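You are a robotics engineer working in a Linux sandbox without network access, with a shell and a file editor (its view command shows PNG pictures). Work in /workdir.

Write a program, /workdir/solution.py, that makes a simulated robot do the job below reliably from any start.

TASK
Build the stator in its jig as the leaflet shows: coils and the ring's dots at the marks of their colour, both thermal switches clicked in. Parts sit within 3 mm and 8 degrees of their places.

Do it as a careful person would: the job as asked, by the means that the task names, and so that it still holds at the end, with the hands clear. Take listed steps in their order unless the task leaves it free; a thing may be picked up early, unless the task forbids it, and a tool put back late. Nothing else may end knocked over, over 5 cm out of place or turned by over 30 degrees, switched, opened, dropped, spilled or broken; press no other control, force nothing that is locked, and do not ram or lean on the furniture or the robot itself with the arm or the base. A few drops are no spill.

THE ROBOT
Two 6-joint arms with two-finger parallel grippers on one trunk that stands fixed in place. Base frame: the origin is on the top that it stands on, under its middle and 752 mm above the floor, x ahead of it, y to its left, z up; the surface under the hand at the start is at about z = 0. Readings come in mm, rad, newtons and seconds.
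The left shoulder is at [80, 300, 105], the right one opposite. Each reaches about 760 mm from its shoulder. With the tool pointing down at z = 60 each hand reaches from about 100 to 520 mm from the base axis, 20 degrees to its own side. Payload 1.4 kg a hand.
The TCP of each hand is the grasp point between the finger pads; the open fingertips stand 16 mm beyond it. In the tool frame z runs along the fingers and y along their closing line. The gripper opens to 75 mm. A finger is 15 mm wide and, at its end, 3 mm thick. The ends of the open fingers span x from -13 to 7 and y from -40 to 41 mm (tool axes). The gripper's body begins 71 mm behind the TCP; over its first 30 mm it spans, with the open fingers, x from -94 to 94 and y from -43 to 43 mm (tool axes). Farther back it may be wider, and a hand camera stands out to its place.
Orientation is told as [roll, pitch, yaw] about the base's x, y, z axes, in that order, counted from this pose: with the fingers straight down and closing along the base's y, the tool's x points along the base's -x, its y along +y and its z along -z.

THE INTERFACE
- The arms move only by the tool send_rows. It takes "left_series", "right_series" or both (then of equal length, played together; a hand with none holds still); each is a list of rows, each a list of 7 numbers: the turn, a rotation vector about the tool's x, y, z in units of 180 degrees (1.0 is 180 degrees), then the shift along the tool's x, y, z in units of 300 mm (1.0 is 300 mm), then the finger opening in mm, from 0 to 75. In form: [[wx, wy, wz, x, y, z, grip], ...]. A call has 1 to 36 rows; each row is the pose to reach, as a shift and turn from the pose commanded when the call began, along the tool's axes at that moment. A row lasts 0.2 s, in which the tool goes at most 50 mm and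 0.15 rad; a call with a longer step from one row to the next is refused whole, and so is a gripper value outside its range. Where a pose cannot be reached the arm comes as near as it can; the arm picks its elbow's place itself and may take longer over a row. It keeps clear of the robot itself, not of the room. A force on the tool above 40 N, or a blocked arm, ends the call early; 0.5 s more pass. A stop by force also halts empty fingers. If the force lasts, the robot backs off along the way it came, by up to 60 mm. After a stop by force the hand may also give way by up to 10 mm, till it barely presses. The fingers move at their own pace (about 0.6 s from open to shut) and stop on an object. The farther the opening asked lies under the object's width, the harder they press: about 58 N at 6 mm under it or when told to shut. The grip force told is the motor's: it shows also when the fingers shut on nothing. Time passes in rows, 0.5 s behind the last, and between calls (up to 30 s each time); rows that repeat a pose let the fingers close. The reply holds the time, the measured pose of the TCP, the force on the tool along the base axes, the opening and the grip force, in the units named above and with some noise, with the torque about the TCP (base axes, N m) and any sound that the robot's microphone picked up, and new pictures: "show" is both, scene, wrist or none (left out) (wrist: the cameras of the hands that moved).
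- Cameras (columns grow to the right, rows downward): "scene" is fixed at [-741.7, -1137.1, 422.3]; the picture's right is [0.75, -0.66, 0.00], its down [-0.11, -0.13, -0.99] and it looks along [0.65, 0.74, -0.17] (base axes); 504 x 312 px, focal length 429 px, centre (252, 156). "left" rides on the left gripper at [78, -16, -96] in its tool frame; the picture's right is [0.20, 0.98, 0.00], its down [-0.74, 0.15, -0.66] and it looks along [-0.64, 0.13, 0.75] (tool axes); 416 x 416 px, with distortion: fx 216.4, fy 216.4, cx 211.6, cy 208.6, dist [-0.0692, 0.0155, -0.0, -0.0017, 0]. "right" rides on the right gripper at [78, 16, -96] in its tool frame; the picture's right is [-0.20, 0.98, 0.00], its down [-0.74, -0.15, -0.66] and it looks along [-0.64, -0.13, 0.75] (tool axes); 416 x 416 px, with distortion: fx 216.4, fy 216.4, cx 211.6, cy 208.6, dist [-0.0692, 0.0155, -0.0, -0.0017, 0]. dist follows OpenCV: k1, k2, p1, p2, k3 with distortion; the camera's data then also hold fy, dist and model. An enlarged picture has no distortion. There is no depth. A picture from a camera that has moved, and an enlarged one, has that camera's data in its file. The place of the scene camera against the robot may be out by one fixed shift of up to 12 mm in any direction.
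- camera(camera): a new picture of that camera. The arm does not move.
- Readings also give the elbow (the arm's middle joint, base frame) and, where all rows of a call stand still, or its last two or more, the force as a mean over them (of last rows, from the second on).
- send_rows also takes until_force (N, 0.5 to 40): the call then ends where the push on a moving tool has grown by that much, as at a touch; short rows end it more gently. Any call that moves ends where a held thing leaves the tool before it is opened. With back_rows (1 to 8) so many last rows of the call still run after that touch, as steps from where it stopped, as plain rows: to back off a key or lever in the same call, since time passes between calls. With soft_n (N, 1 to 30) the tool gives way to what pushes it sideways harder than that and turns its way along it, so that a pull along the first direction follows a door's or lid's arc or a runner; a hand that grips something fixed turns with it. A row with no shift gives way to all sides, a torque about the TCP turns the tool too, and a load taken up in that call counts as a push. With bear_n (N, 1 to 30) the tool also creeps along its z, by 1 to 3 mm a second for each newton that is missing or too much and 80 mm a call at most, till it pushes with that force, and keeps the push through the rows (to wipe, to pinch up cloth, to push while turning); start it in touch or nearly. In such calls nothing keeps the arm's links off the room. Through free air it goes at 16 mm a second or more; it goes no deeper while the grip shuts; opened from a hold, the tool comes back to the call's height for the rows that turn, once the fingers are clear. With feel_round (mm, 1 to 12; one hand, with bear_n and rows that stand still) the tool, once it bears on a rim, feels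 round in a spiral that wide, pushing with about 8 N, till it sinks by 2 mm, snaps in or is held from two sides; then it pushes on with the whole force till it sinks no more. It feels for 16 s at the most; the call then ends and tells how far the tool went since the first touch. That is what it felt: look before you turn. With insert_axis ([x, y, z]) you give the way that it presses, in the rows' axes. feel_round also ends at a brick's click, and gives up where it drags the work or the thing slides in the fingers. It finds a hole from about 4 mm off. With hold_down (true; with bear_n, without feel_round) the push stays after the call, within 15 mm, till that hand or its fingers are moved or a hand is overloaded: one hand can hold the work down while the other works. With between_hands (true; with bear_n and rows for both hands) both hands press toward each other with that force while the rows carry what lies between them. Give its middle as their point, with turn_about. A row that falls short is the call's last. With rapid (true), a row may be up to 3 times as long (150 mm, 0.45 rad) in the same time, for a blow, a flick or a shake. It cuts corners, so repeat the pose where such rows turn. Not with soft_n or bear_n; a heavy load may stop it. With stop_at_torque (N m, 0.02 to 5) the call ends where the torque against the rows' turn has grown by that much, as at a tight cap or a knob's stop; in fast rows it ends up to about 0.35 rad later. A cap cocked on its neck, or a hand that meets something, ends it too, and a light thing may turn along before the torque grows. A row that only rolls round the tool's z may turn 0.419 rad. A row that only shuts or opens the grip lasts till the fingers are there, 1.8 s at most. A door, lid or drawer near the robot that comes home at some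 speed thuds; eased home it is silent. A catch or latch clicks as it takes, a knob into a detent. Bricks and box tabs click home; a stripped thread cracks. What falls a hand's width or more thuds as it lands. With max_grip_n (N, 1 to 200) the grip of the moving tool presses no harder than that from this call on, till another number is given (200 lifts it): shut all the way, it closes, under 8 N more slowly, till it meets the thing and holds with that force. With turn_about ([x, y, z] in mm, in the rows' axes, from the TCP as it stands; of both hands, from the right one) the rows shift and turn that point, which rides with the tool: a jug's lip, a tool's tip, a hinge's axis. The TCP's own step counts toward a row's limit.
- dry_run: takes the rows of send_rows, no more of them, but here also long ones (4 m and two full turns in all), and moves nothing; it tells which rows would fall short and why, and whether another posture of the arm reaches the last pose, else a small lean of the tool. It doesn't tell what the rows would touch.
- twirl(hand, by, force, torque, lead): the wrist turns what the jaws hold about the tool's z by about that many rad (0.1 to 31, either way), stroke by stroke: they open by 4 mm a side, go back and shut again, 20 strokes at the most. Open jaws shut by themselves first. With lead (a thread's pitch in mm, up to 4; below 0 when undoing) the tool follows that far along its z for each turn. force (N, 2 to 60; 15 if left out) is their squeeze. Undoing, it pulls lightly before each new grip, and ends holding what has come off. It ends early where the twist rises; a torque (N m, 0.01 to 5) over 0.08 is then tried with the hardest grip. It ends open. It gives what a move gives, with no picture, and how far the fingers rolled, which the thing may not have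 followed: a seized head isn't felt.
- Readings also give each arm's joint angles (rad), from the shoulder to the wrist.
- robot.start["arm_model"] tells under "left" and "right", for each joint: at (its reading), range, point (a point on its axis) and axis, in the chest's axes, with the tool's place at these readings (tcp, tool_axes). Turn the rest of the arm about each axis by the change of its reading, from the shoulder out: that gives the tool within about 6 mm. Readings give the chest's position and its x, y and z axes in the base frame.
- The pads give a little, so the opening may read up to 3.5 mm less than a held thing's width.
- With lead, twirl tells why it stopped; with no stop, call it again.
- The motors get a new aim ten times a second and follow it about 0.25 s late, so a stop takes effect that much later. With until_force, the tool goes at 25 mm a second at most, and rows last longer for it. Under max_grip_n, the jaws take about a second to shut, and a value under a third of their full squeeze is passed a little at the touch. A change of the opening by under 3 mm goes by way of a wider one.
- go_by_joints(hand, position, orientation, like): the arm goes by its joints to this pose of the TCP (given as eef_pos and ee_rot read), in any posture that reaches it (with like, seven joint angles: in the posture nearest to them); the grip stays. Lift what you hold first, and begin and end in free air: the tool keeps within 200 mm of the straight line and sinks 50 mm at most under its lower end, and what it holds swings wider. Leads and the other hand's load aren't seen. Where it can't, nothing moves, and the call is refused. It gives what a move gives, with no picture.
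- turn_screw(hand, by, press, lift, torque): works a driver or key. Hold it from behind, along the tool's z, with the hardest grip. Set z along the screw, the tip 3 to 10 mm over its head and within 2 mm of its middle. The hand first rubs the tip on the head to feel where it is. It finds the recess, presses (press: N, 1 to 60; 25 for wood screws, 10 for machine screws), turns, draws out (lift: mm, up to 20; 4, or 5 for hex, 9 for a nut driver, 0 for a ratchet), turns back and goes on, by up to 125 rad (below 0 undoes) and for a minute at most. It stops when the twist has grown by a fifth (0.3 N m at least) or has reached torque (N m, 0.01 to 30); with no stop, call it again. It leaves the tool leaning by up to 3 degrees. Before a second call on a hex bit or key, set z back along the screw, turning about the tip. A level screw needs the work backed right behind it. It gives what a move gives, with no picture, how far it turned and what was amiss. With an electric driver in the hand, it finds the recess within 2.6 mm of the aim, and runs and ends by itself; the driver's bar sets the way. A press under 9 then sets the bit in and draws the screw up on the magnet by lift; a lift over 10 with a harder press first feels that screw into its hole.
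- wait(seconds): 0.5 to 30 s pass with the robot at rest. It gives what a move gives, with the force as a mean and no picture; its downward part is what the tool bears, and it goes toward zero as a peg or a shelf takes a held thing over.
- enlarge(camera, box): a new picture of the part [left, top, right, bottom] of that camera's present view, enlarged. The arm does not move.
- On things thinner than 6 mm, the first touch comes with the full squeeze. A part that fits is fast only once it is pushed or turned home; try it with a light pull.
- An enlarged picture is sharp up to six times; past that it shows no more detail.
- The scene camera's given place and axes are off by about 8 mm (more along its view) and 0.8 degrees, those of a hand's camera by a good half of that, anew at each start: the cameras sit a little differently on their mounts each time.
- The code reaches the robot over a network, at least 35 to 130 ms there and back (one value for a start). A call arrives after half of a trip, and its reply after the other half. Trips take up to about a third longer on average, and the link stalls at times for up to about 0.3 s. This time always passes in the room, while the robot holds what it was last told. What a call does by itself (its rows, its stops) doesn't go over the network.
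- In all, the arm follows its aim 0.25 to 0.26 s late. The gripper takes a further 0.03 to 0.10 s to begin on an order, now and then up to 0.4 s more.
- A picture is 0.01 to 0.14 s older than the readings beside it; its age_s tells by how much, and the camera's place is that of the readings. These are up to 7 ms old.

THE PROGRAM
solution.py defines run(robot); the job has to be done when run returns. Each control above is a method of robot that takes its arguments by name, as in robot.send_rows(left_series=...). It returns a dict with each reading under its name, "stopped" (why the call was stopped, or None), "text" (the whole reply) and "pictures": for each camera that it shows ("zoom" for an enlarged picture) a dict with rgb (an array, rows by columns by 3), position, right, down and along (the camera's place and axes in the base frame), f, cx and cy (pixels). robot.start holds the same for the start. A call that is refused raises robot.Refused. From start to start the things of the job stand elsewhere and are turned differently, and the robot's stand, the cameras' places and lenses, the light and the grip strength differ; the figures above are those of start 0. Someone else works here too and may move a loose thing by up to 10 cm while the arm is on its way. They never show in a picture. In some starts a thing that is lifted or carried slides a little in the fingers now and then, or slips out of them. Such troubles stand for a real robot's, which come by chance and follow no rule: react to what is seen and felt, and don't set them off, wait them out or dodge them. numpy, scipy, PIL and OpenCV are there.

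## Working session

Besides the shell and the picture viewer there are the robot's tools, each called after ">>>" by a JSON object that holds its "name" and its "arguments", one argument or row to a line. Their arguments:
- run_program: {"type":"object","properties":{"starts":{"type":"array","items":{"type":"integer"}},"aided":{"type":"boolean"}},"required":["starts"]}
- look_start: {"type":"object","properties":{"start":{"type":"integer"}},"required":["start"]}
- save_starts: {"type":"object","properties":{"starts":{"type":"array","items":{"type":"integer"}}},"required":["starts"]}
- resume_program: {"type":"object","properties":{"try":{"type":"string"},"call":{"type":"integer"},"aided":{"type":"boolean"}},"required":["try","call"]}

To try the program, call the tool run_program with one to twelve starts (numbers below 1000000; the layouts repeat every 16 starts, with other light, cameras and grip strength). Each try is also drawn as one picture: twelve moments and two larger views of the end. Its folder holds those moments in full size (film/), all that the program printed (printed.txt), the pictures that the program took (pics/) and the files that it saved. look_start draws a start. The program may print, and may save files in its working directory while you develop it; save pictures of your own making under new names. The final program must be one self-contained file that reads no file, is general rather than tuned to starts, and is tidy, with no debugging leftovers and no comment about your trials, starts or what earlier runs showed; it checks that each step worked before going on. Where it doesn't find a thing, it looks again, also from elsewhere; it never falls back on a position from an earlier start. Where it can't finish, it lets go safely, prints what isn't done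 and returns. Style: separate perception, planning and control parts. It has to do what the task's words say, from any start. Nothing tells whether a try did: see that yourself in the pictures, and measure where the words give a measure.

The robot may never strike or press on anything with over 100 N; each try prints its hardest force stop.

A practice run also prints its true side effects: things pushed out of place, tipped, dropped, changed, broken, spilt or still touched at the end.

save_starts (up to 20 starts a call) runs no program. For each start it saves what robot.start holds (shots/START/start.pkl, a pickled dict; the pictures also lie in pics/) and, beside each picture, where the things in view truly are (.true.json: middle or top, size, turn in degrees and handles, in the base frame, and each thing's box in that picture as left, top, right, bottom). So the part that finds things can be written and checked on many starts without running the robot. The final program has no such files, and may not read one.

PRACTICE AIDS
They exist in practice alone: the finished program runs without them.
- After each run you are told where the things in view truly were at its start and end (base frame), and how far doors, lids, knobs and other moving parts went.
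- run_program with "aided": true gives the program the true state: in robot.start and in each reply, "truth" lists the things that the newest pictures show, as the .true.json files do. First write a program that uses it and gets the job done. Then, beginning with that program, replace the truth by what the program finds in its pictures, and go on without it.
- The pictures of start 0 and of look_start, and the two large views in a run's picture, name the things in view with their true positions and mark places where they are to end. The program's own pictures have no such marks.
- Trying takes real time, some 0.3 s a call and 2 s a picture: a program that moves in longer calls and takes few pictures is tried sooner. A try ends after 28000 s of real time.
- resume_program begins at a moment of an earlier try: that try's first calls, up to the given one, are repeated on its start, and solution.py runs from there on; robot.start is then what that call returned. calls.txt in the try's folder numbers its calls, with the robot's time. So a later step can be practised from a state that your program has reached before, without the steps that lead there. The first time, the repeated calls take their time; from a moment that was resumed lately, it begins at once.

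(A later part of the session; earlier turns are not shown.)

```bash
cd /workdir && cat src/a_geometry.py src/b_shapes.py src/c_arm.py
```

```text
"""Builds the stator in its jig: yoke, six coils, six wedges, link ring, two thermal switches.

Lengths are in mm, angles in rad, poses are 4 x 4 matrices. The world frame lies close to the
robot's base frame, with the bench top at z = 0. The file has these parts: geometry, shapes,
arm model, perception, planning, control, and the job itself.
"""
import contextlib
import copy
import functools
import itertools

import cv2
import numpy as np
from scipy.sparse.csgraph import dijkstra
from scipy.spatial import ConvexHull
from scipy.spatial.transform import Rotation

# ======================================================================================
# Geometry
# ======================================================================================

X, Y, Z = np.eye(3)
DEG = np.pi / 180
DOWN = np.diag([-1.0, 1.0, -1.0])  # the tool's axes with the fingers straight down


def unit(v):
    return v / (np.linalg.norm(v, axis=-1, keepdims=True) + 1e-12)


def skew(a):
    return np.array([[0, -a[2], a[1]], [a[2], 0, -a[0]], [-a[1], a[0], 0]])


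def spin(axis, angle):
    k = skew(axis)
    return np.eye(3) + np.sin(angle) * k + (1 - np.cos(angle)) * k @ k


def frame(rotation=np.eye(3), position=(0, 0, 0)):
    pose = np.eye(4)
    pose[:3, :3], pose[:3, 3] = rotation, position
    return pose


def shift(x=0.0, y=0.0, z=0.0):
    return frame(position=(x, y, z))


def turn(axis, angle, about=np.zeros(3)):
    rotation = spin(axis, angle)
    return frame(rotation, about - rotation @ about)


def inverse(pose):
    return frame(pose[:3, :3].T, -pose[:3, :3].T @ pose[:3, 3])


def apply(pose, points):
    return np.asarray(points) @ pose[:3, :3].T + pose[:3, 3]


def from_twist(twist):
    """Pose from a shift and a rotation vector."""
    return frame(Rotation.from_rotvec(twist[3:]).as_matrix(), twist[:3])


def to_twist(pose):
    return np.r_[pose[:3, 3], Rotation.from_matrix(pose[:3, :3]).as_rotvec()]


def lever(pose, point):
    """Maps a small twist in the axes of a pose to the shift of a point and a turn, in world axes."""
    rotation = pose[:3, :3]
    return np.block([[rotation, -skew(point - pose[:3, 3]) @ rotation], [np.zeros((3, 3)), rotation]])


def heading(pose):
    return np.arctan2(pose[1, 0], pose[0, 0])


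def apart(a, b):
    """Distance of two points seen from above."""
    return np.hypot(a[0] - b[0], a[1] - b[1])


def angle_between(a, b):
    return np.arccos(np.clip((np.sum(a[:3, :3] * b[:3, :3]) - 1) / 2, -1, 1))


def tipped(start, end):
    """The least rotation that takes one direction to another."""
    return Rotation.align_vectors([end], [start])[0].as_matrix()


def certainty(*spreads):
    """Information matrix of independent errors."""
    return np.diag(1 / np.square(np.array(spreads, float)))


def loosened(information, other):
    """The information that is left when the errors of another are added."""
    return np.linalg.inv(np.linalg.inv(information) + np.linalg.inv(other))


# ======================================================================================
# Shapes: every thing is a set of painted convex solids
# ======================================================================================

PAINTS = {  # usual colour, and how far its tint strays (see tint)
    'bench': ((146, 132, 108), (.025, .025, .25)), 'plate': ((48, 48, 48), (.04, .04, .25)),
    'red': ((161, 41, 43), (.2, .08, .25)), 'yellow': ((194, 157, 36), (.05, .22, .22)),
    'blue': ((40, 66, 145), (.14, .12, .25)), 'white': ((190, 184, 168), (.03, .035, .3)),
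    'steel': ((72, 71, 66), (.04, .04, .45)), 'iron': ((64, 61, 57), (.05, .05, .4)),
    'copper': ((94, 41, 13), (.15, .2, .3)), 'brass': ((110, 85, 35), (.2, .3, .4)),
    'green': ((58, 119, 94), (.15, .06, .35)), 'black': ((42, 43, 43), (.06, .06, .4)),
    'orange': ((185, 88, 40), (.08, .1, .2)), 'tin': ((101, 91, 74), (.04, .04, .25)),
    'hollow': ((25, 60, 47), (.15, .08, .5)), 'finger': ((66, 66, 68), (.04, .04, .3))}
PAINT_NAMES = list(PAINTS)
ALBEDO, STRAY = np.array(list(PAINTS.values()), np.float32).transpose(1, 0, 2)
CREASED = np.isin(PAINT_NAMES, ('red', 'yellow', 'blue', 'white', 'iron', 'black', 'orange'))  # their folds show
COLOURS = ('red', 'yellow', 'blue')
PLATE_TOP = 8.0
MARK_RADIUS = 72.0
FINGERTIP = 14.0  # from the TCP to the end of the fingers


class Body:
    """Solids given as (corners, paint, spacing of the edge samples or 0 for none)."""

    def __init__(self, solids):
        self.corners = np.vstack([corners for corners, _, _ in solids])
        self.centre = (self.corners.min(0) + self.corners.max(0)) / 2
        self.radius = np.linalg.norm(self.corners - self.centre, axis=1).max()
        self.solids, samples, outline = [], [], [self.corners]
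        for corners, paint, spacing in solids:
            planes = ConvexHull(corners).equations
            planes = planes[np.unique(planes.round(5) + 0.0, axis=0, return_index=True)[1]]
            middle = corners.mean(0)
            self.solids.append((planes, PAINT_NAMES.index(paint), middle,
                                np.linalg.norm(corners - middle, axis=1).max()))
            if spacing:
                samples += self._edge_samples(corners, planes, spacing)
            outline += [sample[0] for sample in self._edge_samples(corners, planes, 2 * spacing or self.radius / 12)]
        self.outline = np.unique(np.vstack(outline).round(), axis=0, return_index=True)[1]
        self.outline = np.vstack(outline)[self.outline]
        samples = np.array(samples).reshape(-1, 4, 3)
        self.points, self.tangents, self.faces = samples[:, 0], samples[:, 1], samples[:, 2:]

    @staticmethod
    def _edge_samples(corners, planes, spacing):
        on = abs(corners @ planes[:, :3].T + planes[:, 3]) < 2e-3
        is_decal = np.ptp(corners[:, 2]) < 0.2
        samples = []
        for i, j in zip(*np.nonzero(np.triu(on.astype(int) @ on.T == 2, 1))):
            edge = corners[j] - corners[i]
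            length = np.linalg.norm(edge)
            if length < 0.8 or is_decal and corners[i, 2] < corners[:, 2].max():
                continue
            count = max(1, round(length / spacing))
            samples += [[corners[i] + edge * (k + 0.5) / count, edge / length, *planes[on[i] & on[j], :3]]
                        for k in range(count)]
        return samples

    def clearance(self, points, limit):
        """Lower bound of the distance from the points to the body, at most the limit."""
        points = points[np.linalg.norm(points - self.centre, axis=1) < self.radius + limit]
        if not len(points):
            return limit
        return min(limit, *((points @ planes[:, :3].T + planes[:, 3]).max(1).min() for planes, *_ in self.solids))


def prism(outline, bottom, top):
    return np.array([[x, y, z] for z in (bottom, top) for x, y in outline], float)


def box(x0, x1, y0, y1, z0, z1):
    return prism([(x0, y0), (x1, y0), (x1, y1), (x0, y1)], z0, z1)


def taper(x0, half0, x1, half1, z0, z1):
    return prism([(x0, -half0), (x1, -half1), (x1, half1), (x0, half0)], z0, z1)


def circle(radius, count, x=0.0):
    angles = np.arange(count) * 2 * np.pi / count
    return np.c_[x + radius * np.cos(angles), radius * np.sin(angles)]


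def turned(corners, degrees):
    return corners @ spin(Z, degrees * DEG).T


@functools.cache
def jig_body(marks):
    """Origin on the plate's top; mark k lies at k * 60 degrees."""
    solids = [(box(-81.1, 81.1, -81.1, 81.1, -PLATE_TOP, 0), 'plate', 0),
              (np.vstack([prism(circle(18.5, 24), 0, 33), prism(circle(16.5, 24), 33, 35)[24:]]), 'steel', 0)]
    for k, colour in enumerate(marks):
        solids += [(turned(prism(circle(7.5, 20, MARK_RADIUS), 0, 0.05), 60 * k), colour, 3),
                   (turned(box(44.7, 50.9, -5, 5, 0, 9), 60 * k + 30), 'iron', 0)]
    block = np.vstack([box(51.5, 60, -17, 17, 0, 17.5), box(53.5, 58, -15, 15, 17.5, 19.5)[4:]])
    return Body(solids + [(turned(block, angle), 'white', 0) for angle in (60, 180, 300)])


def yoke_body():
    """A hexagonal ring with a dovetail slot in the middle of each side."""
    slope, corner = np.tan(30 * DEG), (55 * np.cos(30 * DEG), 27.5)
    back = [(46, -46 * slope), (corner[0], -corner[1]), (51, -21.7), (51, 21.7), corner, (46, 46 * slope)]
    cheeks = [[(40, s * 4.6), (46, s * 6.75), (46, s * 46 * slope), (40, s * 40 * slope)] for s in (1, -1)]
    return Body([(turned(prism(outline, 0, 28), 60 * k), 'iron', 3) for k in range(6) for outline in [back] + cheeks])


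def coil_body(colour):
    """Origin under the tab, x toward the dovetail."""
    winding = np.vstack([taper(-5.95, 9.27, 10.4, 18.22, 3.1, 42.9), taper(-5.95, 6.17, 10.4, 15.12, 0, 46)])
    return Body([(winding, 'copper', 2), (box(11, 11.2, -17.55, 17.55, 4, 43), colour, 2.5),
                 (taper(11.2, 3.9, 17.4, 6.23, 9.4, 37.1), 'iron', 1.5),
                 (taper(-8.97, 7.6, -5.95, 9.27, 9.4, 37.1), 'iron', 2),
                 (box(-8.96, 8.96, -5.96, 5.96, 44.8, 57.7), colour, 1), (box(-1, 6.95, -0.9, 0.9, 57.7, 63), 'brass', 1.5)])


@functools.cache
def ring_body(marks):
    """A disc with the dots and two sockets on top; underneath, a collar with six grooves round it."""
    def annulus(inner, outer, count, bottom, top, spacing):
        inner, outer = circle(inner, count), circle(outer, count)
        return [(prism([inner[k], outer[k], outer[k - 1], inner[k - 1]], bottom, top), 'green', spacing) for k in range(count)]

    solids = annulus(15, 41, 24, 11, 16, 5) + annulus(18.7, 40, 12, 6.5, 11, 5) + annulus(15.2, 18.7, 12, 0, 11, 0)
    solids.append((prism(circle(15.1, 24), 0, 0.3), 'hollow', 4))
    for k, colour in enumerate(marks):
        solids += [(turned(prism(circle(5.23, 16, 33), 16, 16.05), 60 * k), colour, 2),
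                   (turned(box(18.7, 37, -3.6, 3.6, 6.2, 6.5), 60 * k), 'hollow', 3)]
    walls = [box(20.6, 23.63, -11.4, 11.4, 16, 24), box(32.37, 35.4, -11.4, 11.4, 16, 24),
             box(23.63, 32.37, 8.38, 11.4, 16, 24), box(23.63, 32.37, -11.4, -8.38, 16, 24)]
    return Body(solids + [(turned(wall, angle), 'black', 2) for angle in (90, 270) for wall in walls])


def finger_body(side):
    levels = [(FINGERTIP, -4.6, 6.75, -0.15, 2.86), (-11.8, -28, 6.9, 0.65, 7.15), (-55, -64.5, 6.6, 3.1, 25.25)]
    rings = [[(x, side * y, z) for x in (x0, x1) for y in (y0, y1)] for z, x0, x1, y0, y1 in levels]
    return Body([(np.array(a + b), 'finger', spacing) for a, b, spacing in zip(rings, rings[1:], (1.5, 3))])


YOKE = yoke_body()
COILS = {colour: coil_body(colour) for colour in COLOURS}
WEDGE = Body([(np.vstack([box(-12.1, 12.1, -2.34, 2.34, 2, 57.4), box(-10.6, 10.6, -2.34, 2.34, 0, 2)[:4]]), 'white', 1)])
SWITCH = Body([(box(-7.9, 7.9, -3.95, 3.95, 0, 12.7), 'tin', 2.5), (box(-7.9, 7.9, -3.95, 3.95, 12.7, 23.2), 'orange', 1)])
RACK = Body([(box(-19.7, 19.7, -118, 118, 0, 2.5), 'plate', 3), (box(-17.8, 17.8, -102, 102, 2.5, 18.6), 'plate', 3)])
RACK_SLOTS = [shift(0, 36 * k - 90, 4) for k in range(6)]
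FINGERS = {side: finger_body(side) for side in (1, -1)}
PALM = Body([(box(-93, 7, -62, 62, -101, -55), 'finger', 0)])
CAMERA_ARM = [(5, -150), (5, -110), (87, -84), (105, -112), (85, -142)]
WRIST = Body([(np.array([(x, y, z) for x, z in CAMERA_ARM for y in (-42, 42)], float), 'finger', 0),
              (box(-90, 7, -45, 45, -250, -101), 'finger', 0)])
MAST = Body([(prism(circle(50, 12), 0, 77), 'steel', 0),
             (np.vstack([prism(circle(20, 8, 10), 77, 77), prism(circle(20, 8, -162), 500, 500)]), 'steel', 0)])
PARKED_ARM = Body([(box(-65, 65, -50, 50, 60, 440), 'finger', 0), (box(65, 290, -70, 70, 125, 470), 'finger', 0)])


def hand_scene(tool, opening):
    """The hand as (body, pose) pairs, fingers first."""
    return [(body, tool @ shift(y=side * opening / 2)) for side, body in FINGERS.items()] + [(PALM, tool)]


def hand_bulk(tool, opening):
    return hand_scene(tool, opening) + [(WRIST, tool)]


def gap(movers, others, limit):
    """Least distance between two lists of (body, pose) pairs, at most the limit."""
    for (a, pose_a), (b, pose_b) in itertools.product(movers, others):
        between = inverse(pose_b) @ pose_a
        if np.linalg.norm(apply(between, a.centre) - b.centre) < a.radius + b.radius + limit:
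            limit = b.clearance(apply(between, a.outline), limit)
            limit = a.clearance(apply(inverse(between), b.outline), limit)
    return limit


def lowest(scene):
    return min(apply(pose, body.corners)[:, 2].min() for body, pose in scene)


def highest(scene):
    return max(apply(pose, body.corners)[:, 2].max() for body, pose in scene)


def cast(scene, origin, rays):
    """Casts unit rays into a scene of (body, pose) pairs over the bench: range, paint, normal, index."""
    reach, paints = np.full(len(rays), 1e4), np.zeros(len(rays), int)
    normals, owners = np.tile(Z, (len(rays), 1)), np.full(len(rays), -1)

    def toward(directions, centre, radius):
        gap = centre @ centre - radius ** 2
        return directions @ centre > np.sqrt(gap) if gap > 0 else np.ones(len(directions), bool)

    for index, (body, pose) in enumerate(scene):
        start, local = (origin - pose[:3, 3]) @ pose[:3, :3], rays @ pose[:3, :3]
        near = np.nonzero(toward(local, body.centre - start, body.radius))[0]
        local = local[near]
        for planes, paint, middle, radius in body.solids if len(near) else ():
            aimed = toward(local, middle - start, radius)
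            if not aimed.any():
                continue
            slopes = local[aimed] @ planes[:, :3].T + 1e-12
            ranges = -(planes[:, :3] @ start + planes[:, 3]) / slopes
            entries = np.where(slopes < 0, ranges, -1e9)
            entry, chosen = entries.max(1), near[aimed]
            hit = (entry < np.where(slopes > 0, ranges, 1e9).min(1)) & (entry > 0) & (entry < reach[chosen])
            chosen = chosen[hit]
            reach[chosen], paints[chosen], owners[chosen] = entry[hit], paint, index
            normals[chosen] = planes[entries[hit].argmax(1), :3] @ pose[:3, :3].T
    return reach, paints, normals, owners


# ======================================================================================
# Arm model: nominal kinematics, and the true arm as calibrated against the jig
# ======================================================================================

SIDES = {'left': 1.0, 'right': -1.0}
JOINT_LOW = np.array([-2.583, -1.535, 0.035, -1.535, 0.035, -2.059])
JOINT_HIGH = np.array([3.019, 2.059, 3.054, 1.535, 3.106, 2.059])
JOINT_REFERENCE = np.array([0, 0, 1, 1, 1, 0]) * np.pi / 2
STRAIGHT_ELBOW = np.arctan2(60, 245)


def shoulder(side):
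    return np.array([60, 300 * SIDES[side], 105.0])


def chain(side, joints):
    """Nominal tool pose, and a point on each joint's axis and its direction."""
    sign, y = SIDES[side], 300 * SIDES[side]
    points = np.array([[60, y, 64], [80, y, 105], [80, y, 369], [325, y, 429], [325, y, 355], [325, y, 319.7]])
    axes = np.array([-sign * Z, Y, Y, Y, sign * X, sign * Z])
    motion = np.eye(4)
    for k, angle in enumerate(joints - JOINT_REFERENCE):
        step = turn(axes[k], angle, points[k])
        points[k], axes[k] = apply(motion, points[k]), motion[:3, :3] @ axes[k]
        motion = motion @ step
    return motion @ frame(DOWN, (281, y, 188.75)), points, axes


def forward(side, joints):
    return chain(side, joints)[0]


def backward(side, tool):
    """Nominal joint angles for a tool pose, or None beyond the reach."""
    sign = SIDES[side]
    wrist = apply(tool, (-44, 0, -166.25)) - shoulder(side)
    bearing = np.arctan2(wrist[1], wrist[0])
    local = spin(Z, -bearing) @ tool[:3, :3]
    sway, pitch = np.arcsin(np.clip(local[1, 2], -1, 1)), np.arctan2(-local[0, 2], -local[2, 2])
    across = (spin(Y, pitch) @ spin(X, sway)).T @ local[:, 0]
    out, up = np.hypot(wrist[0], wrist[1]) - 20 + 74 * np.sin(pitch), wrist[2] + 74 * np.cos(pitch)
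    upper, fore, span = 264.0, np.hypot(245, 60), np.hypot(out, up)
    if span > upper + fore - 1:
        return None
    bend = np.arccos(np.clip((span ** 2 - upper ** 2 - fore ** 2) / (2 * upper * fore), -1, 1))
    lift = np.arctan2(out, up) - np.arctan2(fore * np.sin(bend), upper + fore * np.cos(bend))
    elbow = bend + STRAIGHT_ELBOW
    return np.array([(-sign * bearing - JOINT_LOW[0]) % (2 * np.pi) + JOINT_LOW[0], lift, elbow,
                     pitch + np.pi - lift - elbow, np.pi / 2 + sign * sway, sign * np.arctan2(-across[1], -across[0])])


def room(joints):
    """Distance to the nearest joint limit."""
    return -1.0 if joints is None else min((joints - JOINT_LOW).min(), (JOINT_HIGH - joints).min())


def self_gap(joints, opening):
    """How far hand and forearm, taken as balls, are from where the robot stops them short of its own body."""
    def from_rod(a, b):
        share = np.clip((centres - a) @ (b - a) / np.sum((b - a) ** 2), 0, 1)
        return np.linalg.norm(centres - a - share[:, None] * (b - a), axis=1) - radii

    tool, points, _ = chain('left', joints)  # the right arm is its mirror image
    balls = np.array([[0, opening / 2, -2, 25], [0, -opening / 2, -2, 25], [-6, 49, -62, 33], [-3, -50, -63, 30],
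                      [83, -19, -120, 30], [-45, 0, -74, 77], [-54, 0, -180, 48]])
    centres = np.vstack([apply(tool, balls[:, :3]), np.linspace(points[3], points[2], 6)])
    radii = np.r_[balls[:, 3], np.full(6, 54)]
    from_base = np.maximum(abs(abs(centres - (60, 0, 0)) - (0, 300, 0)) - (23, 89, 58), 0)
    return min((np.linalg.norm(from_base, axis=1) - radii).min(), from_rod(points[1], points[2])[:len(balls)].min() - 31,
               from_rod(np.zeros(3), 40 * Z).min() - 46, from_rod(42 * X, 500 * Z - 162 * X).min() - 17,
               from_rod(shoulder('right'), shoulder('right') + (-15, 5, 265)).min() - 40)


def gravity_torques(side, joints):
    tool, points, axes = chain(side, joints)
    centres = np.array([(points[1] + points[2]) / 2, (points[2] + points[3]) / 2, points[3], apply(tool, (-40, 0, -110))])
    weights = 9.81e-3 * np.array([1.47, 0.98, 0.8, 0.9]) * (np.array([1, 2, 3, 5]) >= np.arange(6)[:, None])
    moments = weights @ centres - weights.sum(1)[:, None] * points
    return (np.cross(moments, -Z) * axes).sum(1)


class ArmModel:
    """Where the camera and the fingers truly are at given joint readings.

    Five groups of six errors: base pose, joint zeros, sag per N m, play, and camera mount.
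    """
    EXPECTED = np.r_[0, 0, 0, 0, -0.9 * DEG, np.zeros(7), np.array([0, .045, .07, .33, .85, 0, -.175, -.03, -.012, -.02, -.06, -.05]) * DEG,
                     np.zeros(6)]
    SPREAD = np.r_[3, 3, 3, .015, .015, 1e-4, np.full(6, 0.04),
                   np.array([1e-3, .02, .03, .12, .2, .03, .025, .02, .01, .01, .02, .02]) * DEG, 1, 1, 1.5, .005, .005, .005]

    def __init__(self, side, nominal_mount):
        self.side, self.nominal_mount = side, nominal_mount
        self.mount = nominal_mount  # the camera in the frame of the fingers
        self.errors = self.EXPECTED.copy()

    def _base(self):
        pivot = shift(*shoulder(self.side))
        return pivot @ from_twist(self.errors[:6]) @ inverse(pivot)

    def _loads(self, joints, lead):
        return np.array([np.ones(6), gravity_torques(self.side, joints), np.tanh(400 * lead) * np.ones(6)])

    def _bend(self, joints, lead):
        return (self.errors[6:24].reshape(3, 6) * self._loads(joints, lead)).sum(0)

    def camera(self, joints, lead=0.0):
        """lead: how far the joints' commands lie ahead of their readings."""
        flange = self._base() @ forward(self.side, joints + self._bend(joints, lead))
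        return flange @ self.mount @ from_twist(self.errors[24:])

    def tool(self, joints, lead=0.0):
        return self.camera(joints, lead) @ inverse(self.mount)

    def joints(self, tool):
        """Joint readings that put the fingers at a true pose, or None beyond the reach."""
        flange = tool @ self.mount @ inverse(self.mount @ from_twist(self.errors[24:]))
        joints = backward(self.side, inverse(self._base()) @ flange)
        return None if joints is None else joints - self._bend(joints, 0.0)

    def sensitivity(self, joints, lead, point):
        """How a point that rides with the camera shifts and turns with each error."""
        base = self._base()
        _, points, axes = chain(self.side, joints + self._bend(joints, lead))
        points, axes = apply(base, points), axes @ base[:3, :3].T
        by_joint = np.c_[np.cross(axes, point - points), axes].T
        return np.hstack([lever(base @ shift(*shoulder(self.side)), point),
                          *(by_joint * load for load in self._loads(joints, lead)),
                          lever(self.camera(joints, lead), point)])


def calibrate(models, sightings, jig):
    """Fits both arms' errors and the jig's place to sightings of the jig; returns its pose.

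    A sighting is (side, joints, lead, jig pose in the camera's frame, information of that pose).
    """
    size = len(ArmModel.EXPECTED)
    columns = {side: slice(3 + k * size, 3 + (k + 1) * size) for k, side in enumerate(models)}
    prior = certainty(1e3, 1e3, 10, *np.tile(ArmModel.SPREAD, len(models)))
    for _ in range(4):
        normal = prior.copy()
        pull = prior @ np.r_[0, 0, 0, np.concatenate([model.EXPECTED - model.errors for model in models.values()])]
        for side, joints, lead, in_camera, information in sightings:
            seen = models[side].camera(joints, lead) @ in_camera
            misfit = to_twist(inverse(jig) @ seen)
            slope = np.zeros((6, len(pull)))
            slope[[0, 1, 5], [0, 1, 2]] = -1
            slope[:, columns[side]] = lever(jig, jig[:3, 3]).T @ models[side].sensitivity(joints, lead, seen[:3, 3])
            weight = np.linalg.inv(np.linalg.inv(information) + np.diag(np.square([.25, .25, .2, .0012, .0012, .001])))
            weight /= np.sqrt(1 + misfit @ weight @ misfit / 20)
            normal += slope.T @ weight @ slope
            pull -= slope.T @ weight @ misfit
        step = np.linalg.solve(normal, pull)
        jig = jig @ shift(step[0], step[1]) @ turn(Z, step[2])
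        for side, model in models.items():
            model.errors += step[columns[side]]
    return jig
```

```bash
cd /workdir && sed -n 1,330p src/d_perception.py
```

```text
# ======================================================================================
# Perception
# ======================================================================================

class Picture:
    """A white-balanced picture with the true pose of its camera."""

    def __init__(self, data, pose, balance):
        self.rgb = data['rgb'].astype(np.float32) * np.float32(balance)
        self.pose, self.eye = pose, pose[:3, 3]
        self.f, self.middle = data['f'], np.array([data['cx'], data['cy']]) - 0.5
        self.distortion = np.array(data.get('dist', np.zeros(5)), float)
        self.size = np.array(self.rgb.shape[1::-1])

    def shifted(self, step):
        """The same picture, taken as from a step aside."""
        picture = copy.copy(self)
        picture.pose, picture.eye = shift(*step) @ self.pose, self.eye + step
        return picture

    def project(self, points):
        """Pixels of world points; points behind or far beside the camera land far outside."""
        local = apply(inverse(self.pose), points)
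        ahead = np.hypot(local[..., 0], local[..., 1]) < 1.7 * local[..., 2]
        x, y = (local[..., k] / np.where(ahead, local[..., 2], 1e9) for k in (0, 1))
        k1, k2, p1, p2, k3 = self.distortion
        r2 = x * x + y * y
        gain = 1 + r2 * (k1 + r2 * (k2 + r2 * k3))
        bent = np.stack([x * gain + 2 * p1 * x * y + p2 * (r2 + 2 * x * x),
                         y * gain + p1 * (r2 + 2 * y * y) + 2 * p2 * x * y], -1)
        return np.where(ahead[..., None], bent * self.f + self.middle, -1e4)

    def inside(self, pixels, margin=0.0):
        return ((pixels >= margin) & (pixels <= self.size - 1 - margin)).all(-1)

    def rays(self, pixels):
        flat = (np.asarray(pixels, float).reshape(-1, 1, 2) - self.middle) / self.f
        flat = cv2.undistortPointsIter(flat, np.eye(3), self.distortion, None, None, (3, 20, 1e-6))[:, 0]
        return unit(np.c_[flat, np.ones(len(flat))]) @ self.pose[:3, :3].T

    def on_level(self, pixels, height):
        rays = self.rays(pixels)
        return self.eye + rays * ((height - self.eye[2]) / np.minimum(rays[:, 2:], -1e-3))

    def scale(self, point):
        """Pixels per mm at a point."""
        return self.f / max(20.0, (point - self.eye) @ self.pose[:3, 2])

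    def sample(self, pixels):
        pixels = pixels.astype(np.float32)
        return cv2.remap(self.rgb, pixels[..., 0], pixels[..., 1], cv2.INTER_LINEAR, borderMode=cv2.BORDER_REPLICATE)


def camera_reading(data):
    left, _, right = np.linalg.svd(np.array([data['right'], data['down'], data['along']]).T)
    return frame(left @ right, data['position'])


def white_balance(pictures):
    """Channel gains that give the bench, which fills most of the upper part of a view, its usual colour."""
    pixels = np.vstack([data['rgb'][:170:4, ::4].reshape(-1, 3) for data in pictures]).astype(float)
    bench = np.median(pixels, axis=0)
    for _ in range(3):
        bench = np.median(pixels[abs(np.log((pixels + 5) / (bench + 5))).max(1) < 0.35], axis=0)
    return ALBEDO[0] / bench


def colour_masks(rgb):
    hue, saturation, value = cv2.split(cv2.cvtColor(rgb, cv2.COLOR_RGB2HSV))
    vivid = (saturation > 0.52) & (value > 50)
    return {'red': vivid & ((hue < 8) | (hue > 335)), 'orange': vivid & (hue >= 8) & (hue < 30) & (value > 95),
            'yellow': vivid & (hue > 36) & (hue < 64) & (saturation > 0.6), 'blue': vivid & (hue > 214) & (hue < 250),
            'green': (saturation > 0.3) & (value > 45) & (hue > 125) & (hue < 178),
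            'dark': (value < 72) & (saturation < 0.35) | (value < 140) & (saturation < 0.19),
            'white': (value > 150) & (saturation < 0.18), 'pale': (value > 115) & (saturation < 0.18),
            'bench': (value > 85) & (value < 215) & (saturation > 0.19) & (saturation < 0.4) & (hue > 20) & (hue < 60)}


def blobs(picture, mask, height, least, most, known=()):
    """Pixel and place of each patch of a mask whose area (mm^2) lies within the bounds.

    A patch is taken to lie at some height above the bench, or above the known thing that it shows on.
    """
    _, _, stats, centres = cv2.connectedComponentsWithStats(mask.astype(np.uint8))
    found = []
    for count, pixel in zip(stats[1:, cv2.CC_STAT_AREA], centres[1:]):
        if count >= 10:
            sight = picture.rays(pixel)[0]
            ground = picture.eye[2] + cast(known, picture.eye, sight[None])[0][0] * sight[2]
            point = picture.on_level(pixel, max(height, ground + height / 2 if ground < 90 else 0))[0]
            if sight[2] < -0.35 and least < count / picture.scale(point) ** 2 * (sight @ picture.pose[:3, 2]) < most:
                found.append((pixel, point))
    return found


# ---- Fitting a body's edges to a picture ----

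def visible_edges(picture, scene, count):
    """Edge samples of the first bodies of a scene that show with contrast: point, pixel, normal, step in colour."""
    samples = []
    for body, pose in scene[:count]:
        facing = np.einsum('nij,nj->ni', body.faces, body.points - apply(inverse(pose), picture.eye)).min(1) < 0
        samples.append(np.stack([apply(pose, body.points), body.tangents @ pose[:3, :3].T])[:, facing])
    samples = np.concatenate(samples, axis=1)
    points, tangents = samples[:, picture.inside(picture.project(samples[0]), 4)]
    sights = unit(points - picture.eye)
    across = np.cross(sights, tangents)
    aside = unit(across) / picture.f
    reach, paints, normals, _ = cast(scene, picture.eye, np.vstack([sights, unit(sights + aside), unit(sights - aside)]))
    (_, one, other), (_, face, next_face) = np.split(paints, 3), np.split(normals, 3)
    steps = ALBEDO[one] - ALBEDO[other]
    faint = np.linalg.norm(steps, axis=1) < 45  # which side is brighter then depends on the light
    steps[faint] = ALBEDO[one[faint]]
    keep = ((reach[:len(points)] > np.linalg.norm(points - picture.eye, axis=1) - 0.3) & (np.linalg.norm(across, axis=1) > 0.25)
            & ((one != other) | CREASED[one] & ((face * next_face).sum(1) < 0.5)))
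    points, pixels = points[keep], picture.project(points[keep])
    along = picture.project(points + 0.1 * tangents[keep]) - pixels
    normals = unit(along[:, ::-1] * (1, -1))
    normals *= np.sign(((picture.project(points + 0.1 * across[keep]) - pixels) * normals).sum(1))[:, None]
    return points, pixels, normals, steps[keep], faint[keep]


def edge_profiles(picture, pixels, normals, steps, faint, span):
    """Offsets along the normals within a span of pixels; at each, the strength of the expected step in colour and its likeness."""
    offsets = np.arange(-np.ceil(2 * span) - 6, np.ceil(2 * span) + 7) / 2
    line = pixels[:, None] + normals[:, None] * offsets[:, None]
    profile = sum(picture.sample(line + side * normals[:, None, ::-1] * (1, -1)) for side in (-1, 0, 1)) / 3
    taps = np.arange(-4, 5)
    kernel = taps * np.exp(-taps ** 2 / 5.0)
    slope = np.lib.stride_tricks.sliding_window_view(profile, 9, axis=1) @ (2 * kernel / abs(kernel).sum())
    strength = np.einsum('nsc,nc->ns', slope, unit(steps))
    strength[faint] = abs(strength[faint])
    return offsets[4:-4], strength, strength / (np.linalg.norm(slope, axis=2) + 1e-6)


def seek_edges(picture, pixels, normals, steps, faint, span):
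    """Offset along each normal, within a span of pixels, of the expected step in colour, and its strength."""
    offsets, strength, likeness = edge_profiles(picture, pixels, normals, steps, faint, span)
    offsets, likeness = offsets[1:-1], likeness[:, 1:-1]
    before, here, after = strength[:, :-2], strength[:, 1:-1], strength[:, 2:]
    merit = ((here >= before) & (here > after) & (likeness > 0.5)) * here * likeness * np.exp(-0.75 * (offsets / span) ** 2)
    best = np.arange(len(pixels)), merit.argmax(1)
    finer = (before[best] - after[best]) / np.minimum(before[best] - 2 * here[best] + after[best], -1e-6)
    return offsets[best[1]] + np.clip(finer / 4, -0.5, 0.5), np.where(merit[best] > 0, here[best], 0)


def edge_slopes(picture, origin, points, pixels, normals):
    """How far each edge sample moves along its normal (pixels) with a twist in the axes of an origin."""
    slope = np.stack([((picture.project(points + 0.01 * axis) - pixels) * normals).sum(1) / 0.01 for axis in origin[:3, :3].T], 1)
    return np.c_[slope, np.cross(apply(inverse(origin), points), slope)]


def fit_edges(views, prior, spans, twist=np.zeros(6)):
    """Finds the small motion that lays bodies onto their edges in the pictures.

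    A view is (picture, origin, moving bodies posed in that origin, other bodies). From a first twist on, each
    pass searches one span (mm). Returns the motion in the origin's axes, its information and the share of edges met.
    """
    information, share = prior, 0.0
    for span in spans:
        rows = []
        for picture, origin, movers, others in views:
            origin = origin @ from_twist(twist)
            scene = [(body, origin @ pose) for body, pose in movers] + others
            points, pixels, normals, steps, faint = visible_edges(picture, scene, len(movers))
            if len(points) < 5:
                continue
            scale = picture.scale(points.mean(0))
            width = max(1.5, span * scale)
            offset, strength = seek_edges(picture, pixels, normals, steps, faint, width)
            rows.append(np.c_[edge_slopes(picture, origin, points, pixels, normals), offset, strength,
                              np.where(faint, 0.3, 1), np.tile((width, np.hypot(0.3, 0.07 * scale)), (len(points), 1))])
        if not rows:
            return np.eye(4), prior, 0.0
        rows = np.vstack(rows)
        slopes, (offsets, strengths, worth, widths, slack) = rows[:, :6], rows[:, 6:].T
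        trust = worth * np.minimum(strengths / 12, 1) / slack ** 2 * min(1.0, 80 * len(views) / worth.sum())
        step = np.zeros(6)
        for divisor in (2, 3, 4, 5, 5):
            weights = trust / (1 + ((offsets - slopes @ step) * divisor / widths) ** 2) * np.minimum(1, 3 / widths)
            information = prior + (slopes.T * weights) @ slopes
            step = np.linalg.solve(information, (slopes.T * weights) @ offsets - prior @ twist)
        twist = to_twist(from_twist(twist) @ from_twist(step))
        share = np.average((strengths > 2.5) & (abs(offsets - slopes @ step) < 3 * slack), weights=worth)
    return from_twist(twist), information, share


def edge_merits(view, twists):
    """For each edge sample of a view and each of some twists: how far it moves (mm), and how clear an edge it meets.

    Also returns what each sample counts for.
    """
    picture, origin, movers, others = view
    points, pixels, normals, steps, faint = visible_edges(picture, [(body, origin @ pose) for body, pose in movers] + others, len(movers))
    if len(points) < 5:
        return np.zeros((1, len(twists))), np.zeros((1, len(twists))), np.ones(1)
    moves, scale = edge_slopes(picture, origin, points, pixels, normals) @ twists.T, picture.scale(points.mean(0))
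    offsets, strength, likeness = edge_profiles(picture, pixels, normals, steps, faint, min(abs(moves).max(), 20 * scale) + 1)
    merit = np.float32(np.tanh(np.maximum(strength, 0) / 20) * likeness ** 2)
    merit = sum(share * cv2.dilate(merit, np.ones((1, 2 * int(2 * slack * scale) + 1))) for share, slack in ((0.6, 0.7), (0.4, 0.3)))
    index = np.clip(2 * (moves - offsets[0]) + 0.5, 0, len(offsets) - 1).astype(int)
    return moves / scale, np.take_along_axis(merit, index, 1), np.where(faint, 0.3, 1)


def search_edges(view, twists, prior, shyness=0.008):
    """Like fit_edges for one view, but tries each of some twists first."""
    moves, merits, worth = edge_merits(view, twists)
    merits, results = worth @ merits, [(np.eye(4), prior, 0.0)]
    while len(results) < 5 and merits.any():
        best = merits.argmax()
        results.append(fit_edges([view], prior, (1.5, 1, 0.7, 0.6), twists[best]))
        merits[abs(moves - moves[:, [best]]).mean(0) < 0.7] = 0
    return max(results, key=lambda entry: entry[2] - shyness * np.sqrt(to_twist(entry[0]) @ prior @ to_twist(entry[0])))


def find_slip(view, may_have_turned):
    """How a held body has moved between the pads: hardly at all, unless a slide or a turn explains the picture clearly better."""
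    twists = twist_grid(np.arange(-6, 6.1, 0.5), 0, np.arange(-6, 8.1, 0.5), 0, np.arange(-12, 12.1) * DEG, 0)
    slides, rises, turns = np.hypot(twists[:, 0], twists[:, 2]), twists[:, :3] @ view[1][2, :3], abs(twists[:, 4])
    moves, merits, worth = edge_merits(view, twists)
    weights = worth * (np.ptp(moves[:, turns == 0], axis=1) > 5)
    merits = weights @ merits / (weights.sum() + 1)
    tolls = 0.15 * (slides > 0) + 0.01 * slides + 0.02 * np.maximum(rises, 0) + (0.1 if may_have_turned else 0.3) * (turns > 0) + 0.3 * turns
    best = (merits - tolls).argmax()
    print('   slips', weights.sum(), '%.2f %.2f' % (merits[tolls == 0][0], merits[best]), twists[best][[0, 2, 4]] * (1, 1, 57.3), 'SLID' * bool(tolls[best]))  #dbg
    along, about = 2 if tolls[best] else 0.2, 0.04 if turns[best] else 0.001
    motion, _, share = fit_edges([view], certainty(along, .15, along, .002, about, .002), (1.2, 0.8, 0.6, 0.6), twists[best])
    print('   fit', round(share, 2), tw(motion))  #dbg
    return motion if share > 0.5 else np.eye(4)


def twist_grid(*ranges):
    return np.array(list(itertools.product(*map(np.atleast_1d, ranges))), float)


# ---- Matching a body's colours to a picture ----

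def tint(rgb):
    """Red against green, blue against green, and brightness, each as a logarithm."""
    level = np.log(rgb + 20)
    return np.stack([level[..., 0] - level[..., 1], level[..., 2] - level[..., 1], level.mean(-1)], -1)


def paint_evidence(tints, paint, behind):
    """How much better a paint explains each pixel than the paint that would else show there, from -1 to 1."""
    def likeness(k):
        return np.exp(-np.square((tints - tint(ALBEDO[k])) / STRAY[k]).sum(-1) / 8)
    return likeness(paint) - likeness(behind)


def match_poses(picture, bodies, poses, point, span, others):
    """Slides each pose of some bodies over the picture, up to a span (mm) round a point.

    Returns (merit, pose) pairs, the best first; the poses keep their height.
    """
    centre = np.mean([apply(pose, body.centre) for body, pose in bodies], axis=0)
    radius = max(np.linalg.norm(apply(pose, body.centre) - centre) + body.radius for body, pose in bodies)
    cell = min(radius / 20, 2.5)
    half, extra = int(radius / cell) + 2, int(span / cell) + 1
    sight = unit(point - picture.eye)
    right = unit(np.cross(picture.pose[:3, 1], sight))
    steps = np.arange(-half - extra, half + extra + 1) * cell
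    grid = point + steps[None, :, None] * right + steps[:, None, None] * np.cross(sight, right)
    pixels, rays = picture.project(grid), unit(grid - picture.eye)
    reach, behind = (found.reshape(grid.shape[:2]) for found in cast(others, picture.eye, rays.reshape(-1, 3))[:2])
    free, tints = (reach > np.linalg.norm(point - picture.eye) - 10) & picture.inside(pixels), tint(picture.sample(pixels))
    evidence = {paint: np.float32(paint_evidence(tints, paint, behind) - 0.1) * free
                for paint in {paint for body, _ in bodies for _, paint, *_ in body.solids}}
    inner, found = rays[extra:-extra, extra:-extra], []
    for pose in poses:
        middle = apply(pose, centre)
        pose = shift(*(point + sight * (middle[2] - point[2]) / sight[2] - middle)) @ pose
        paints = cast([(body, pose @ own) for body, own in bodies], picture.eye, inner.reshape(-1, 3))[1]
        paints = paints.reshape(inner.shape[:2])
        merit = sum(cv2.matchTemplate(evidence[paint], np.float32(paints == paint), cv2.TM_CCORR) for paint in evidence)
        row, column = np.unravel_index(merit.argmax(), merit.shape)
        ray = rays[row + half, column + half]
        place = picture.eye + ray * (middle[2] - picture.eye[2]) / min(ray[2], -0.05)
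        found.append((merit[row, column], shift(*(place - apply(pose, centre))) @ pose))
    return sorted(found, key=lambda entry: -entry[0])


def best_distinct(matches, count, angle=14 * DEG):
    """The first few poses of some matches that differ in their turn."""
    poses = []
    for _, pose in matches:
        if len(poses) < count and all(angle_between(pose, other) > angle for other in poses):
            poses.append(pose)
    return poses


def colour_agreement(picture, bodies, others):
    """How well the bodies' paints show where they should (up to 1), and the share of them that is in sight."""
    corners = np.vstack([apply(pose, body.corners) for body, pose in bodies])
    centre = corners.mean(0)
    sight = unit(centre - picture.eye)
    right = unit(np.cross(picture.pose[:3, 1], sight))
    steps = np.linspace(-1, 1, 40) * np.linalg.norm(corners - centre, axis=1).max()
    grid = (centre + steps[None, :, None] * right + steps[:, None, None] * np.cross(sight, right)).reshape(-1, 3)
    rays, pixels = unit(grid - picture.eye), picture.project(grid)
    reach, paints, _, owners = cast(bodies, picture.eye, rays)
    beyond, behind, _, _ = cast(others, picture.eye, rays)
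    shown = (owners >= 0) & picture.inside(pixels) & (reach <= beyond)
    if shown.sum() < 10:
        return 0.0, 0.0
    evidence = paint_evidence(tint(picture.sample(pixels[None, shown])[0]), paints[shown], behind[shown])
    ideal = paint_evidence(tint(ALBEDO[paints[shown]]), paints[shown], behind[shown])
    return evidence.sum() / max(ideal.sum(), 0.2 * shown.sum()), shown.sum() / np.sum(owners >= 0)


def has_other_colour(pictures, body, pose, others):
    """Whether a body is a coil, and the pictures show one of another colour in its place."""
    def agreement(coil):
        return sum(np.prod(colour_agreement(picture, [(coil, pose)], picture.hand + others)) for picture in pictures)

    return body in COILS.values() and max(map(agreement, COILS.values())) > agreement(body) + 0.02


ON_THE_BENCH = certainty(10, 10, .4, .0015, .0015, .3)
ON_ANY_LEVEL, ANYHOW = certainty(10, 10, 10, .0015, .0015, .3), certainty(10, 10, 10, .25, .25, .25)


def settle(pictures, bodies, pose, others, prior, spans=(3, 2, 1.2, 0.8, 0.6), least_shown=0.5):
    """Refines the pose of some bodies; returns it and how sure it is (0 to 1), by their edges and their colours."""
    origin = shift(*apply(pose, bodies[0][0].centre))
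    movers = [(body, inverse(origin) @ pose @ own) for body, own in bodies]
    motion, _, share = fit_edges([(picture, origin, movers, picture.hand + others) for picture in pictures], prior, spans)
    pose = origin @ motion @ inverse(origin) @ pose
    placed = [(body, pose @ own) for body, own in bodies]
    agreement, shown = np.array([colour_agreement(picture, placed, picture.hand + others) for picture in pictures]).T
```

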